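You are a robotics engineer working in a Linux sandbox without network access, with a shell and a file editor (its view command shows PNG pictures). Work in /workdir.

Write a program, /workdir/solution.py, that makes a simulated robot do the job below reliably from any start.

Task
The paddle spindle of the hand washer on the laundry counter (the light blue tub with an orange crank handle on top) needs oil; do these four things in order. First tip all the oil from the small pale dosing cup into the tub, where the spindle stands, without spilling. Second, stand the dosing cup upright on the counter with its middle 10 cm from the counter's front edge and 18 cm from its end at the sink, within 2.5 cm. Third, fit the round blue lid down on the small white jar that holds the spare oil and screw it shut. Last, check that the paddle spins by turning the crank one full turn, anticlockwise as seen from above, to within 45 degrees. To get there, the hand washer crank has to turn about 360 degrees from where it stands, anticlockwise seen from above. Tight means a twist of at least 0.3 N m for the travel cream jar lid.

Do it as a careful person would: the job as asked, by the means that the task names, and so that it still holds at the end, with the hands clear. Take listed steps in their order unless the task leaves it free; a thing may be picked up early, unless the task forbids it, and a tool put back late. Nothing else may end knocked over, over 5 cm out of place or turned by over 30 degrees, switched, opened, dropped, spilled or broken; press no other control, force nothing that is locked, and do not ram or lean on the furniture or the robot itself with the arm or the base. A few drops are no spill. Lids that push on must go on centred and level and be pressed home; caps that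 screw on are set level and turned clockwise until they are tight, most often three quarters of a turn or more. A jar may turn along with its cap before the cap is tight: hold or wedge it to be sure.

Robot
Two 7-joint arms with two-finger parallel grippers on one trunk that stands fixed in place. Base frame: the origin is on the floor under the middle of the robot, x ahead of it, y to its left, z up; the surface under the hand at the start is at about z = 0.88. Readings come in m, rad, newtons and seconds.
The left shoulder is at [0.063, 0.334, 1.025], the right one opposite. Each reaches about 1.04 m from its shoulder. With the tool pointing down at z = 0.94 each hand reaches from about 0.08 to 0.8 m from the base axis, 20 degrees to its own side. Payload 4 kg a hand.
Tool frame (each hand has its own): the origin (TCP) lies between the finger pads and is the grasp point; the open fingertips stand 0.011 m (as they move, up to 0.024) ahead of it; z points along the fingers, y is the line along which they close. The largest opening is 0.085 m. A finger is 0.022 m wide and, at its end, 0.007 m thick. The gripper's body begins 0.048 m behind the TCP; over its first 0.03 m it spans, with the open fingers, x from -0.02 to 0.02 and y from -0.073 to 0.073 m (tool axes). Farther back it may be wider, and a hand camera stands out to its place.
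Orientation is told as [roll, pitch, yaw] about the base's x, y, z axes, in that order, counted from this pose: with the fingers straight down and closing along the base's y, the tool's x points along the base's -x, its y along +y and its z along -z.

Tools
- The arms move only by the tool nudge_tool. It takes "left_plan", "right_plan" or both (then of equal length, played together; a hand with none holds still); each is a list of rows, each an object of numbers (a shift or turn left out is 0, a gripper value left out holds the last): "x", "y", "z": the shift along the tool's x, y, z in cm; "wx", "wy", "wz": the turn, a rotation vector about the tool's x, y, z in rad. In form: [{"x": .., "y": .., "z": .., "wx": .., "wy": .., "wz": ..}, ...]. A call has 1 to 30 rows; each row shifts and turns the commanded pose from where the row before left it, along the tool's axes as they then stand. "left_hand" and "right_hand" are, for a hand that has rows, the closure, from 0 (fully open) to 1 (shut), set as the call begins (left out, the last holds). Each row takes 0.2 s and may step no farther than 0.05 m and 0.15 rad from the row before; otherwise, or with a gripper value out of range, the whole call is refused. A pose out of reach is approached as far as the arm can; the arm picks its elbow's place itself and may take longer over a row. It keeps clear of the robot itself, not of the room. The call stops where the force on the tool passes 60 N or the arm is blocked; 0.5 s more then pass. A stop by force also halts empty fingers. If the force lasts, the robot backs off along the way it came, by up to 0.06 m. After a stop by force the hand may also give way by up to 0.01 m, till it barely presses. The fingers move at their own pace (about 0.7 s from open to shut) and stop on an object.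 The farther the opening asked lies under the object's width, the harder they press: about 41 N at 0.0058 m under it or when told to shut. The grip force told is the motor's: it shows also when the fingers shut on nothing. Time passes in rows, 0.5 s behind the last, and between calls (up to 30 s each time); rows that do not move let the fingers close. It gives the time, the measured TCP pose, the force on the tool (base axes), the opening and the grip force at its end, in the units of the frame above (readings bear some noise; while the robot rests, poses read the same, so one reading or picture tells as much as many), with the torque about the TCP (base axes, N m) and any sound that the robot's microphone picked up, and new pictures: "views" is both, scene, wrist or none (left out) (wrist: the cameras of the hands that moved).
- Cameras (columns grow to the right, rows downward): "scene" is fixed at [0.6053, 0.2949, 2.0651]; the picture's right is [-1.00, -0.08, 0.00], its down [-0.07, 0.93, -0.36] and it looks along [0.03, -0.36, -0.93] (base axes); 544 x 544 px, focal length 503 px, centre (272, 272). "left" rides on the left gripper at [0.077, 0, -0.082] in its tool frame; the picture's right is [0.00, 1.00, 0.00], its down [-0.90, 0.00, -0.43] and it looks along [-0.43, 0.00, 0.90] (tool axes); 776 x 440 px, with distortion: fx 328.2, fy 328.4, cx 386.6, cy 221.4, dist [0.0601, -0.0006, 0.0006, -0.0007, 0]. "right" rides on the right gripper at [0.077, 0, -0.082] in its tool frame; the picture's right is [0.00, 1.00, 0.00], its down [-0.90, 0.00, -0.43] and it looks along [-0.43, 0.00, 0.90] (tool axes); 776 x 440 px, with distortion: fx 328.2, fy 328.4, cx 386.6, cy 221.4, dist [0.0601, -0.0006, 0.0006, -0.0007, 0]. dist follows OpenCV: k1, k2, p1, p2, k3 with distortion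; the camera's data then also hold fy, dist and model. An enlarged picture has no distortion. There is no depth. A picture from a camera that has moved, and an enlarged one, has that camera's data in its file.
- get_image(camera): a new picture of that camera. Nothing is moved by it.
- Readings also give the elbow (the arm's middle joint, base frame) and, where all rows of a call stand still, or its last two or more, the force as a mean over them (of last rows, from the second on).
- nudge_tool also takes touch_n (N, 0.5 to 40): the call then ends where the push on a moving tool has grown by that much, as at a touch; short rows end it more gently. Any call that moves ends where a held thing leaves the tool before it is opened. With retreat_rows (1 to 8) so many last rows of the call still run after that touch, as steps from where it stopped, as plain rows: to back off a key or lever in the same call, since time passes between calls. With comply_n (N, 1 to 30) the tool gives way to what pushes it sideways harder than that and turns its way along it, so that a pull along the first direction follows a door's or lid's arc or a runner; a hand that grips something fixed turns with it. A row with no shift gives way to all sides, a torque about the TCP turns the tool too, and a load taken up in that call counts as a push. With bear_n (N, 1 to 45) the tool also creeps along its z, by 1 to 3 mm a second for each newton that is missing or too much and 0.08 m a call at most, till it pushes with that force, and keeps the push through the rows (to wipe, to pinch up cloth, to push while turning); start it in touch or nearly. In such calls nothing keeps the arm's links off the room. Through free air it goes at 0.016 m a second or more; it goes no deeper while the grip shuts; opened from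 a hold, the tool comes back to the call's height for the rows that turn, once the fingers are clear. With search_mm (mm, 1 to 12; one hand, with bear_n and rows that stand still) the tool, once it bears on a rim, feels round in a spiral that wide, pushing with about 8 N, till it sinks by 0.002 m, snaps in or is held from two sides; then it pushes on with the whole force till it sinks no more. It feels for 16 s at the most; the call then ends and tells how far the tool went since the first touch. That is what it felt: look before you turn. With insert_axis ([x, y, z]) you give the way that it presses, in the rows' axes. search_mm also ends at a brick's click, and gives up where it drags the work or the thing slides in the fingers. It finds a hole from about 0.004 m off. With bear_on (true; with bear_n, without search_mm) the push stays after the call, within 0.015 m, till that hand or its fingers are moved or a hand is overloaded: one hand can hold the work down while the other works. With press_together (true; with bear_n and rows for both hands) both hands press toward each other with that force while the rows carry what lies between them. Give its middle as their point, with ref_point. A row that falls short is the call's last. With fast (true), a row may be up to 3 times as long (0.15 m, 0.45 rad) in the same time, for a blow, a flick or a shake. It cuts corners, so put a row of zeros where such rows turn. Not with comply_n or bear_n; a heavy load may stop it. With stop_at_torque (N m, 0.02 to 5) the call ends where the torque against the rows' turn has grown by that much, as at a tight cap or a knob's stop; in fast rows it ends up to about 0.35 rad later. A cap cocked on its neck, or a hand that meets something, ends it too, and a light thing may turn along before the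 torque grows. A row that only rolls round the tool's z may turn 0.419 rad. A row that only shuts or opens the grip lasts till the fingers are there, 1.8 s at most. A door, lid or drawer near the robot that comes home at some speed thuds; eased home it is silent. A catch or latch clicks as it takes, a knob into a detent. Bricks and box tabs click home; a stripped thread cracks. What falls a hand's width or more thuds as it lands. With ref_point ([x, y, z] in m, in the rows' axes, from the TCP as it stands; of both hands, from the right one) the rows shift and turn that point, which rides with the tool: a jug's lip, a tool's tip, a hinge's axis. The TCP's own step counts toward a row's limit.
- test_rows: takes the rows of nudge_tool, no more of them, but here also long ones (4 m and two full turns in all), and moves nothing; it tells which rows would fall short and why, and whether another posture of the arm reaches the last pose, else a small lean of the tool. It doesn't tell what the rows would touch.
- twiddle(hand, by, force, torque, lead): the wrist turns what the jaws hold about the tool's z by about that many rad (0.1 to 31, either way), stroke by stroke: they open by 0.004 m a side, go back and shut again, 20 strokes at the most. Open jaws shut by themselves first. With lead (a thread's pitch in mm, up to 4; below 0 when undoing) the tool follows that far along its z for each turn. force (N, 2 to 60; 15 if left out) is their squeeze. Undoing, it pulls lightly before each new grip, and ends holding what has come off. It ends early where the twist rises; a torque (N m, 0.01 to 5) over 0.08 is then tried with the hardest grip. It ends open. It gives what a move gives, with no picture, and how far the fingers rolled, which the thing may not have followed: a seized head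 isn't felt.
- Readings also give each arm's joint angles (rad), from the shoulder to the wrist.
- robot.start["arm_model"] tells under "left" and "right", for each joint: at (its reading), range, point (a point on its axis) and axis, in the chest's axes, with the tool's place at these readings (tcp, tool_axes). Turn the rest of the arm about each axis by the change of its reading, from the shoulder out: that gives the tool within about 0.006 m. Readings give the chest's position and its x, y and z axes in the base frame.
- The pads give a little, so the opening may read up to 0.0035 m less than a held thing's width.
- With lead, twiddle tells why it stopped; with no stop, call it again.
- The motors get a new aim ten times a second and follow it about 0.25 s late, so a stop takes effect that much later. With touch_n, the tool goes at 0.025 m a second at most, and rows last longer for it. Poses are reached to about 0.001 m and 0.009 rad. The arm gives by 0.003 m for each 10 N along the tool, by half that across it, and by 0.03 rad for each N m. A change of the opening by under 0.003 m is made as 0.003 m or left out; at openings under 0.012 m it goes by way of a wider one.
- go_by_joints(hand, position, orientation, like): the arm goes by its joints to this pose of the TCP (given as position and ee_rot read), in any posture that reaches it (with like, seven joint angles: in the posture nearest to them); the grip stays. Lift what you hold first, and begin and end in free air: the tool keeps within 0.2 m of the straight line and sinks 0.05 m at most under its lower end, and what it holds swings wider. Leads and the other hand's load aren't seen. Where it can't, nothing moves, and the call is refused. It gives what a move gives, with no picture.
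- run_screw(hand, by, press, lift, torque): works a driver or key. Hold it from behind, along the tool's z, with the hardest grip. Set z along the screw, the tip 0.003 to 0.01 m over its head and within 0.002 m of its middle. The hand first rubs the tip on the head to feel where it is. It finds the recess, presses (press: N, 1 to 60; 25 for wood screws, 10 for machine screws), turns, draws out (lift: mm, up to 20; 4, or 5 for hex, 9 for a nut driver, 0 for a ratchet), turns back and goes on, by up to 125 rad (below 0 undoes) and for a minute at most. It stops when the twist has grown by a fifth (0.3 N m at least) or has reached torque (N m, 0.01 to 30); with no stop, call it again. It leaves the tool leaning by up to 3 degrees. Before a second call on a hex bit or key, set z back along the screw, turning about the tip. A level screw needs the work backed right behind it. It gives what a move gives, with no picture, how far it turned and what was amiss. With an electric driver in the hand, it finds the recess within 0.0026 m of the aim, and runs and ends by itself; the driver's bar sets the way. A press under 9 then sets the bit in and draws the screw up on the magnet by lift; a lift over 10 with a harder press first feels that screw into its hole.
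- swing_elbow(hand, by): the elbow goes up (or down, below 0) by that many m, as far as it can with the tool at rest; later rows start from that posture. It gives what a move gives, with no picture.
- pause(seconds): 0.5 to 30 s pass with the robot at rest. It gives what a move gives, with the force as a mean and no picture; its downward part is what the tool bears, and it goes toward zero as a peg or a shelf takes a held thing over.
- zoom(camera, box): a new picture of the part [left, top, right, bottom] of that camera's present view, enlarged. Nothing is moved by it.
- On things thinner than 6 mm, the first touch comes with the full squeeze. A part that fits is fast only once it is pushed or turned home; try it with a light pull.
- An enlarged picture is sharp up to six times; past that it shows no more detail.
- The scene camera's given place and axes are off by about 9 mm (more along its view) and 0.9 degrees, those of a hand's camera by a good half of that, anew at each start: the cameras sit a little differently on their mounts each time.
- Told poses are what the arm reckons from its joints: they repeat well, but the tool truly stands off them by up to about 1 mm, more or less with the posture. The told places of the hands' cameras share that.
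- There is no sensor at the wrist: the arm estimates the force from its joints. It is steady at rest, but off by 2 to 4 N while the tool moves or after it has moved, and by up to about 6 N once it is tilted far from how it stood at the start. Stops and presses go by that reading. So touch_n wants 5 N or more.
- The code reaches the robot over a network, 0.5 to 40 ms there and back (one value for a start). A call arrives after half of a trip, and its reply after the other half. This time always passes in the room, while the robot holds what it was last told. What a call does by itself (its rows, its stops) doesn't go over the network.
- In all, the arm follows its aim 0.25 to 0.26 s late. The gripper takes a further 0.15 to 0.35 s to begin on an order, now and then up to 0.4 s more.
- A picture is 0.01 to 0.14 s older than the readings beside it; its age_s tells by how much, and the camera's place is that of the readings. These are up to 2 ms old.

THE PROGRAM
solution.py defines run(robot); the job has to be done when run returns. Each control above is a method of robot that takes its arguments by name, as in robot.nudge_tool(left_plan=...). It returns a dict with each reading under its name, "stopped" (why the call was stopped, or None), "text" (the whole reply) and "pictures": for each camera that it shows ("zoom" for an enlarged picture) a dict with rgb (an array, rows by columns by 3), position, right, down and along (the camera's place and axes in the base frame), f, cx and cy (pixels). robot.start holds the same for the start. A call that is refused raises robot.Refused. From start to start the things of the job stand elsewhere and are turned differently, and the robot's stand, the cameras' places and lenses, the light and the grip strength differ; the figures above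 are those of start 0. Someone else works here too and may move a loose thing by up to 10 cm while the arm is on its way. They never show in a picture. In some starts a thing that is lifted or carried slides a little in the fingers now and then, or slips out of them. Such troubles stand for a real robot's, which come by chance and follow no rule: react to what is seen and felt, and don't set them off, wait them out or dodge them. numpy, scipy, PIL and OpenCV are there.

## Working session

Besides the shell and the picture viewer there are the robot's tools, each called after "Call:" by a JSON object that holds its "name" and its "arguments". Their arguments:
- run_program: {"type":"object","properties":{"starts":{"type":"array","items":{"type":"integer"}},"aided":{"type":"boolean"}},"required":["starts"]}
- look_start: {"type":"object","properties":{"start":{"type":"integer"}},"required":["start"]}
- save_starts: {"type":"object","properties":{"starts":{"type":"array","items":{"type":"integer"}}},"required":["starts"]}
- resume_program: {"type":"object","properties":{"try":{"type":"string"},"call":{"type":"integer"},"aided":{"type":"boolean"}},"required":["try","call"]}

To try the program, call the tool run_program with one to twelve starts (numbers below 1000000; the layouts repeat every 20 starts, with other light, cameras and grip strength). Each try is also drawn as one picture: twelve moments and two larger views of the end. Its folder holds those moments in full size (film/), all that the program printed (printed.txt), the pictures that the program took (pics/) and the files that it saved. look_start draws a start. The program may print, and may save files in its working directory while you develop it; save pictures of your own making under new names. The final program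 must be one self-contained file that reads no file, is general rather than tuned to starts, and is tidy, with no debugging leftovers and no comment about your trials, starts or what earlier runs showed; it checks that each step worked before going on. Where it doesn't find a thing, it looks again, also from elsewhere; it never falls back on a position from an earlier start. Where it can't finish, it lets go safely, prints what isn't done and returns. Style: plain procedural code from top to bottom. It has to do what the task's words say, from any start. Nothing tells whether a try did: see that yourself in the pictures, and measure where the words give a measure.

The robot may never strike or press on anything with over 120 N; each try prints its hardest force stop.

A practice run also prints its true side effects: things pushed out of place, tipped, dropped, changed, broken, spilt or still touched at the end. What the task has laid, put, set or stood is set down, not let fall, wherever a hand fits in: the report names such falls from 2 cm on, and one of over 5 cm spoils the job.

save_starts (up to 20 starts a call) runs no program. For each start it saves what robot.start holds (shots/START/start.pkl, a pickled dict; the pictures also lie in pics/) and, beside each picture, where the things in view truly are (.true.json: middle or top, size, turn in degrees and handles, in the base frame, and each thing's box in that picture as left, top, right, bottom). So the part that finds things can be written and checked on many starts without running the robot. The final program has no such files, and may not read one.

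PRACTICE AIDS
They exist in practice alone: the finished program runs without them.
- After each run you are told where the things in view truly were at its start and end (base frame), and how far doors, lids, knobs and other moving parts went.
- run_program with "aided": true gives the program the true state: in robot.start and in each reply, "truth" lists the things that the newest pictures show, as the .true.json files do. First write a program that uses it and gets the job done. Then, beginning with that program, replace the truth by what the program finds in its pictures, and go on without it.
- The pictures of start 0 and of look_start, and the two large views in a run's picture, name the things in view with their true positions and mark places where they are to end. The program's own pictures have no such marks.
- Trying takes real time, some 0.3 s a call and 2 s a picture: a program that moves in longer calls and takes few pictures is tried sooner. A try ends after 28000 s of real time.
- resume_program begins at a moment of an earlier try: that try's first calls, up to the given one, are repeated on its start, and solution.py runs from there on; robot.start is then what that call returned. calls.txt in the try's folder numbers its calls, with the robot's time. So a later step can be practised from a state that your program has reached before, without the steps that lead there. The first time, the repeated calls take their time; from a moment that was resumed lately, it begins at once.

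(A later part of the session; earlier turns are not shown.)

```bash
cd /workdir; ls; ls runs dev; cat dev/base.py dev/log.py dev/plan.py dev/e5.py
```

```text
dev
pics
runs
shots
solution.py
start0
dev:
base.py
e1.py
e2.py
e3.py
e4.py
e5.py
k2.py
kin.py
log.py
mont.py
plan.py
rect.py
t1.py
tri.py

runs:
002_start0
003_start0
004_start0
005_start0
006_start0
007_start17
007_start2
007_start8
import numpy as np
import cv2
from scipy.spatial.transform import Rotation as Rot

DOWN = np.diag([-1.0, 1.0, -1.0])
UP = np.array([0, 0, 1.0])
NOW = {}
SHOULDER = {"left": np.array([0.063, 0.334, 1.025]), "right": np.array([0.063, -0.334, 1.025])}
np.set_printoptions(precision=4, suppress=True, linewidth=200)

def note(r):
    NOW.update(r)
    return r

def pose(hand):
    return np.array(NOW[hand + "_position"]), Rot.from_euler("xyz", NOW[hand + "_ee_rot"]).as_matrix() @ DOWN

def aim(heading, lean=0.0, roll=0.0):
    return Rot.from_euler("ZYZ", [heading, 180 - lean, 180 + roll], degrees=True).as_matrix()

def bearing(a, b):
    return np.degrees(np.arctan2(b[1] - a[1], b[0] - a[0]))

def way(h):
    return np.array([np.cos(np.radians(h)), np.sin(np.radians(h)), 0])

def rows_through(p, R, poses, step=0.04, turn=0.13):
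    rows = []
    for p1, R1 in poses:
        p1 = np.array(p1, float)
        w = Rot.from_matrix(R.T @ R1).as_rotvec()
        n = int(max(1, np.ceil(np.linalg.norm(p1 - p) / step), np.ceil(np.linalg.norm(w) / turn)))
        d = (p1 - p) / n
        for i in range(n):
            s = R.T @ d * 100
            rows.append(dict(zip(("x", "y", "z", "wx", "wy", "wz"), map(float, (*s, *(w / n))))))
            R = R @ Rot.from_rotvec(w / n).as_matrix()
        p, R = p1, R1
    return rows

def extra(r):
    keys = ("time", "left_", "right_", "chest")
    return " | ".join(l for l in r["text"].split("\n") if not l.startswith(keys) and "joints allow" not in l)

def show(hand, r, tag=""):
    print(tag, hand, "t", NOW["time"], "p", NOW[hand + "_position"], "q", np.round(NOW[hand + "_joint angles"], 2), "elb", round(NOW[hand + "_elbow"][2], 2), "F", NOW[hand + "_ft_force"], "M", NOW[hand + "_moment"], "w", NOW[hand + "_width"], NOW[hand + "_finger_force"], extra(r))

def move(robot, hand, poses, step=0.04, turn=0.13, views=None, tag="", **kw):
    rows = rows_through(*pose(hand), poses, step, turn)
    for i in range(0, len(rows), 30):
        k = dict(kw)
        if views and i + 30 >= len(rows): k["views"] = views
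        r = note(robot.nudge_tool(**{hand + "_plan": rows[i:i + 30]}, **k))
        if r["stopped"]:
            break
    p, R = pose(hand)
    show(hand, r, f"{tag} err {np.linalg.norm(p - poses[-1][0]) * 1000:.1f}mm {np.degrees(Rot.from_matrix(R.T @ poses[-1][1]).magnitude()):.1f}deg")
    return r

def grip(robot, hand, width, views=None):
    kw = {"views": views} if views else {}
    r = note(robot.nudge_tool(**{hand + "_plan": [{}], hand + "_hand": float(np.clip(1 - width / 0.085, 0, 1))}, **kw))
    show(hand, r, f"grip {width}")
    return r

_LOG = open("log.txt", "w")
_print = print
def print(*a):
    _print(*a, file=_LOG, flush=True)

TOP = 0.88
WRIST = 0.3095
HAND = np.array(
    [[0, s * y, z, r] for s in (-1, 1) for y, z, r in ((0.036, 0.006, 0.014), (0.042, -0.018, 0.017), (0.052, -0.042, 0.021), (0.048, -0.07, 0.024))]
    + [[0, 0, -0.075, 0.027], [-0.038, 0, -0.095, 0.027], [0.081, 0, -0.094, 0.023], [0.055, 0.025, -0.15, 0.025], [0.055, -0.025, -0.15, 0.025]]
    + [[0, 0, -z, 0.04] for z in (0.125, 0.155, 0.185, 0.215, 0.245)] + [[0, 0, -0.29, 0.06]])

def clearance(balls, p, R, posts):
    c = p + balls[:, :3] @ R.T
    side = np.linalg.norm(c[:, None, :2] - posts[:, :2], axis=2) - posts[:, 2]
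    over = c[:, None, 2] - posts[:, 3]
    return (np.hypot(side.clip(0), over.clip(0)) - balls[:, 3:]).min()

def washer_posts(w):
    c, b, k = w["centre"][:2], way(w["bridge"])[:2], way(w["crank"])[:2]
    return ([[*c, 0.128, 1.047]] + [[*(c + s * b), 0.02, 1.082] for s in np.arange(0, 0.13, 0.015)]
            + [[*(c + s * k), 0.017, 1.098] for s in np.arange(0, 0.07, 0.015)] + [[*(c + 0.063 * k), 0.013, 1.15]])

def span(hand, p, R):
    return np.linalg.norm(p - WRIST * R[:, 2] - SHOULDER[hand])

def free_grip(hand, tcp, leans, posts):
    posts = np.array(posts + [[-0.06, 0, 0.08, 2.0]])
    radial = bearing(SHOULDER[hand], tcp)
    def cost(choice):
        heading, lean = choice
        R = aim(heading, lean)
        reach = max(0, 0.265 - span(hand, tcp, R), span(hand, tcp + 0.06 * UP, R) - 0.72)
        return abs(heading - radial) + 2 * abs(lean - leans[0]) + 20000 * reach + 4000 * max(0, 0.035 - clearance(HAND, tcp, R, posts))
    c = min(((radial + off, lean) for off in range(-100, 101, 5) for lean in leans), key=cost)
    print("grip", round(radial), round(c[0] - radial), c[1], round(cost(c)), round(clearance(HAND, tcp, aim(*c), posts), 3))
    return c

def spin(p, R, c, a):
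    Q = Rot.from_euler("z", a, degrees=True).as_matrix()
    return c + Q @ (p - c), Q @ R

def pour_path(spot, heading, side, lean, rim, axis, posts):
    balls = np.vstack([HAND, [*(rim - 0.012 * axis), 0.03], [*(rim - 0.04 * axis), 0.027]])
    flow = aim(heading, 0)[:, 1] * side
    poses, heights = [], []
    for s in np.linspace(0, 1, 11):
        R = aim(heading, lean + s * (121 - 1.6 * lean), side * s * 137)
        u = R @ axis
        low = u * u[2] - UP + max(0, 0.5 - 2 * s) * flow
        p = spot - R @ rim - 0.0265 * low / np.linalg.norm(low)
        poses.append((p, R))
        heights.append(next((z for z in np.arange(1.09, 1.3, 0.01) if clearance(balls, p + z * UP, R, posts) > 0.018), 1.3))
    return [(p + max(heights[max(0, i - 1):i + 2]) * UP, R) for i, (p, R) in enumerate(poses)]

def plan_pour(w, edge, lean, rim, axis):
    posts = np.array(washer_posts(w) + [[edge + 0.55 + 10, 0, 10, 1.21]])
    tall = posts[1:-1]
    best = (np.inf,)
    for a in range(0, 360, 15):
        spot = w["centre"] * [1, 1, 0] + 0.06 * way(a)
        for off in (-10, 0, 10, 20):
            heading = bearing(SHOULDER["left"], spot) + off
            for side in (-1, 1):
                flow = aim(heading, 0)[:, 1] * side
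                ends = [spot + s * flow for s in (0, 0.02)]
                gap = min(min((np.linalg.norm(e[:2] - tall[:, :2], axis=1) - tall[:, 2]).min(), 0.11 - np.linalg.norm(e[:2] - w["centre"][:2])) for e in ends)
                if gap < 0.025:
                    continue
                path = pour_path(spot, heading, side, lean, rim, axis, posts)
                far = max(span("left", p, R) for p, R in path)
                cost = np.mean([p[2] for p, R in path[4:9]]) - 2 * min(gap, 0.04) + 0.0003 * abs(off) + 10 * max(0, far - 0.70)
                if cost < best[0]:
                    best = (cost, path, spot, round(heading), side, round(gap, 3), round(far, 3), off)
    print("pour", *best[2:], [round(float(p[2]), 2) for p, R in best[1][::2]])
    return best[1]

T = {}
def see(robot, r, tag):
    for t in r.get("truth", []):
        old = T.get(t["name"])
        if old and "centre" in t and np.linalg.norm(np.array(t["centre"]) - old["centre"]) > 0.004:
            print("   MOVED", tag, t["name"], old["centre"], "->", t["centre"], t.get("tilt"))
        T[t["name"]] = t
    import json
    with open("truth.jsonl", "a") as f:
        f.write(json.dumps(dict(tag=tag, time=r.get("time"), truth=r.get("truth"), cams={k: list(map(float, v["position"])) for k, v in r["pictures"].items()},
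            hands={h: [NOW[h + "_position"], NOW[h + "_ee_rot"], NOW[h + "_width"]] for h in ("left", "right")})) + "\n")

def both(robot, left, right, views=None, **kw):
    a, b = rows_through(*pose("left"), left), rows_through(*pose("right"), right)
    n = max(len(a), len(b)) + 1
    a, b = a + [{}] * (n - len(a)), b + [{}] * (n - len(b))
    for i in range(0, n, 30):
        k = dict(kw, views=views) if views and i + 30 >= n else kw
        r = note(robot.nudge_tool(left_plan=a[i:i + 30], right_plan=b[i:i + 30], **k))
    show("left", r, "both"); show("right", r, "both")
    return r

def at(name):
    return np.array(T[name]["centre"]) * [1, 1, 0]

def washer():
    k = T["hand washer crank"]; piv = np.array(k["pivot"])
    return dict(centre=piv * [1, 1, 0], crank=bearing(piv, k["handles"][0]), bridge=T["hand washer"]["yaw"] + 90)

def wind(robot, hand, q7):
    d = (q7 - NOW[hand + "_joint angles"][6]) * (1 if hand == "left" else -1)
    n = int(abs(d) / 0.3) + 1
    r = note(robot.nudge_tool(**{hand + "_plan": [{"wz": d / n}] * n})); show(hand, r, "wind")

def run(robot):
    note(robot.start); see(robot, robot.start, "start")
    top = T["laundry counter"]["top"]; goal = np.array([top[0] - .048, top[1] - .57, 0]); edge = top[0] - .148
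    T.setdefault("travel cream jar lid", {"centre": [top[0] + .152, top[1] - .32, .886]})
    see(robot, both(robot, [([0.40, 0.20, 1.22], aim(0, 0, 90))], [([0.36, -0.2, 1.25], aim(0, 0, -90))], "wrist"), "sA")
    see(robot, both(robot, [([0.52, 0.18, 1.15], aim(-20, 0))], [([0.45, -0.18, 1.25], aim(20, 0))], "wrist"), "sB")
    see(robot, both(robot, [([0.40, 0.24, 1.12], aim(-10, 25))], [([0.40, -0.12, 1.25], aim(35, 25))], "wrist"), "sC")
    see(robot, both(robot, [([0.46, 0.10, 1.22], aim(-30, 50))], [([0.46, -0.27, 1.28], aim(10, 40))], "wrist"), "sD")
    move(robot, "right", [([0.30, -0.52, 1.22], aim(-30, 0))], tag="park")
    # cup
    for k in range(3):
        cup = at("dosing cup"); g = cup + 0.910 * UP
        h, lean = free_grip("left", g, (55, 45, 38), washer_posts(washer()) + [[*at("travel cream jar")[:2], .028, .927]])
        R = aim(h, lean)
        see(robot, move(robot, "left", [(cup + (1.2 if k == 0 else 1.05) * UP, R), (g + 0.12 * UP, R)], views="wrist", tag="cup high"), "cup high")
        if np.linalg.norm(at("dosing cup") - cup) > 0.01: continue
        see(robot, move(robot, "left", [(g + 0.055 * UP, R)], views="wrist", tag="cup low"), "cup low")
        if np.linalg.norm(at("dosing cup") - cup) < 0.01: break
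    see(robot, move(robot, "left", [(g, R)], step=0.015, views="wrist", tag="cup at"), "cup at")
    grip(robot, "left", 0.0)
    see(robot, move(robot, "left", [(g + 0.02 * UP, R)], step=0.007, views="wrist", tag="lift"), "cup lift")
    rim, axis = R.T @ (0.025 * UP), R.T @ UP
    path = plan_pour(washer(), edge, lean, rim, axis)
    p0, R0 = path[0]
    hp = bearing([0, 0], R0[:, 2])
    near = p0 * [1, 1, 0] - 0.14 * way(hp) + 1.2 * UP
    see(robot, move(robot, "left", [(cup + 1.2 * UP, R), (near, R0)], step=0.025, turn=0.1, views="wrist", tag="near tub"), "near tub")
    see(robot, move(robot, "left", [(p0 * [1, 1, 0] + 1.2 * UP, R0), (p0, R0)], step=0.02, views="wrist", tag="over tub"), "over tub")
    see(robot, move(robot, "left", path[1:6], step=0.01, turn=0.05, views="wrist", tag="pour1"), "pour1")
    move(robot, "left", path[6:], step=0.01, turn=0.05, tag="pour2")
    note(robot.pause(seconds=4))
    see(robot, robot.get_image(camera="left"), "poured")
    see(robot, move(robot, "left", path[::-1] + [(p0 * [1, 1, 0] + 1.2 * UP, R0)], views="wrist", tag="back"), "back")
    g = goal + 0.910 * UP
    h, _ = free_grip("left", g, (lean,), washer_posts(washer())); R = aim(h, lean)
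    see(robot, move(robot, "left", [(goal + 1.2 * UP, R), (g + 0.03 * UP, R)], views="wrist", tag="over goal"), "over goal")
    move(robot, "left", [(g + 0.012 * UP, R)], tag="low")
    move(robot, "left", [(g - 0.012 * UP, R)], step=0.002, touch_n=5, tag="set")
    grip(robot, "left", 0.085)
    see(robot, move(robot, "left", [(g + 0.08 * UP, R)], views="wrist", tag="cup set"), "cup set")
    # lid
    move(robot, "left", [(g + 0.2 * UP, R)])
    for k in range(3):
        lid = at("travel cream jar lid"); g = lid + 0.9025 * UP
        h, _ = free_grip("left", g, (0,), washer_posts(washer())); R = aim(h, 0)
        see(robot, move(robot, "left", ([([0.42, 0.08, 1.12], aim(h, 10))] if k == 0 else []) + [(g + 0.09 * UP - 0.04 * way(h), R)], views="wrist", tag="lid high"), "lid high")
        if np.linalg.norm(at("travel cream jar lid") - lid) > 0.01: continue
        see(robot, move(robot, "left", [(g + 0.025 * UP, R)], views="wrist", tag="lid low", left_hand=0.12), "lid low")
        if np.linalg.norm(at("travel cream jar lid") - lid) < 0.01: break
    move(robot, "left", [(g, R)], step=0.01, tag="lid at")
    grip(robot, "left", 0.0)
    see(robot, move(robot, "left", [(g + 0.02 * UP, R), (g + 0.09 * UP, R)], step=0.015, views="wrist", tag="lid lift"), "lid lift")
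    jar = at("travel cream jar")
    move(robot, "left", [(jar + 1.02 * UP, aim(bearing(SHOULDER["left"], jar), 0))], step=0.03, tag="to jar")
    wind(robot, "left", -2.6)
    R = pose("left")[1]; R = aim(bearing([0, 0], R[:, 0]), 0)
    for k in range(3):
        jar = at("travel cream jar")
        see(robot, move(robot, "left", [(jar + 1.005 * UP - 0.045 * R[:, 0], R)], views="wrist", tag="jar look"), "jar look")
        if np.linalg.norm(at("travel cream jar") - jar) < 0.01: break
    see(robot, move(robot, "left", [(jar + 0.985 * UP, R), (jar + 0.957 * UP, R)], step=0.02, views="wrist", tag="over jar"), "over jar")
    move(robot, "left", [(jar + 0.935 * UP, R)], step=0.001, touch_n=6, tag="lid on")
    r = note(robot.nudge_tool(left_plan=[{}] * 4, bear_n=20, views="wrist")); show("left", r, "bear"); see(robot, r, "bear")
    print("   yaws", T["travel cream jar"], T["travel cream jar lid"])
    for k in range(3):
        r = note(robot.nudge_tool(left_plan=[{"wz": 0.1}] * 16, bear_n=20, stop_at_torque=0.6, views="wrist")); show("left", r, "screw"); see(robot, r, "screw")
        print("   yaws", T["travel cream jar"]["yaw"], T["travel cream jar lid"]["yaw"], T["travel cream jar lid"]["centre"], T["travel cream jar lid"]["tilt"])
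    grip(robot, "left", 0.075)
    r = note(robot.nudge_tool(left_plan=[{}] * 3)); show("left", r, "idle")
    p, R = pose("left")
    move(robot, "left", [(p + 0.06 * UP, R)], tag="up")
    wind(robot, "left", 0.0)
    see(robot, move(robot, "left", [(jar + 1.0 * UP, pose("left")[1])], views="wrist", tag="lid seen"), "lid seen")
    jar = at("travel cream jar")
    h, _ = free_grip("right", jar + 0.902 * UP, (62,), washer_posts(washer()) + [[*goal[:2], .028, .935]])
    Rr = aim(h, 62); gr = jar - 0.008 * way(h) + 0.902 * UP
    Rl = aim(h + 210, 30, 180); gl = jar + 0.9255 * UP - 0.018 * Rl[:, 2]
    move(robot, "left", [(gl + 0.08 * way(h) + 0.1 * UP, Rl)], tag="aside")
    move(robot, "right", [([0.35, -0.2, 1.2], aim(30, 0)), (gr + 0.2 * UP - 0.05 * way(h), Rr), (gr + 0.02 * UP - 0.05 * way(h), Rr)], views="wrist", tag="hold near")
    move(robot, "right", [(gr, Rr)], step=0.015, tag="hold")
    grip(robot, "right", 0.0)
    move(robot, "left", [(gl - 0.04 * Rl[:, 2], Rl), (gl, Rl)], step=0.015, tag="tight at")
    for k in range(8):
        grip(robot, "left", 0.0)
        r = move(robot, "left", [spin(gl, Rl, jar, -a) for a in range(2, 61, 2)], stop_at_torque=0.8, views="wrist", tag="tighten"); see(robot, r, "tighten")
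        print("   yaws", T["travel cream jar"]["yaw"], T["travel cream jar lid"]["yaw"], T["travel cream jar lid"]["centre"], NOW["right_moment"])
        grip(robot, "left", 0.075)
        if r["stopped"]: break
        move(robot, "left", [spin(gl, Rl, jar, -a) for a in range(55, -1, -5)], tag="rewind")
    p, R = pose("left")
    move(robot, "left", [(p - 0.05 * R[:, 2], R), (p + 0.1 * way(h) + 0.2 * UP, R)], tag="left away")
    grip(robot, "right", 0.085)
    see(robot, move(robot, "right", [(gr + 0.03 * UP - 0.05 * way(h), Rr), (gr + 0.12 * UP - 0.05 * way(h), Rr)], views="wrist", tag="right away"), "jar done")
    print("   yaws", T["travel cream jar"], T["travel cream jar lid"])
    # crank
    w = washer(); c = w["centre"]
    move(robot, "right", [(gr * [1, 1, 0] + 1.25 * UP - 0.05 * way(h), aim(h, 45))], tag="rise", right_hand=0.3)
    see(robot, move(robot, "right", [(c + 1.30 * UP - 0.07 * way(10), aim(10, 35))], views="wrist", tag="tub look"), "tub look")
    w = washer(); c = w["centre"]
    a, left = w["crank"], 360
    while left > 1:
        hd = (a + 45.5) % 90 - 45.5
        by = min(45 - hd, left)
        g = c + 0.063 * way(a) + 1.13 * UP; R = aim(hd, 45)
        if left == 360:
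            see(robot, move(robot, "right", [(g + 0.07 * UP, R)], views="wrist", tag="handle look"), "handle look")
        move(robot, "right", [(g, R)], step=0.02, tag="handle")
        grip(robot, "right", 0.0)
        see(robot, move(robot, "right", [spin(g, R, c, x) for x in np.linspace(0, by, int(by / 4) + 2)[1:]], views="wrist", tag="crank"), "crank")
        print("   crank", T["hand washer crank"]["now"], T["hand washer"]["yaw"], T["hand washer crank"]["pivot"])
        grip(robot, "right", 0.06)
        a, left = a + by, left - by
    p, R = pose("right")
    see(robot, move(robot, "right", [(p + 0.1 * UP, R), (c + 1.30 * UP - 0.07 * way(10), aim(10, 35))], views="wrist", tag="end"), "end")
```

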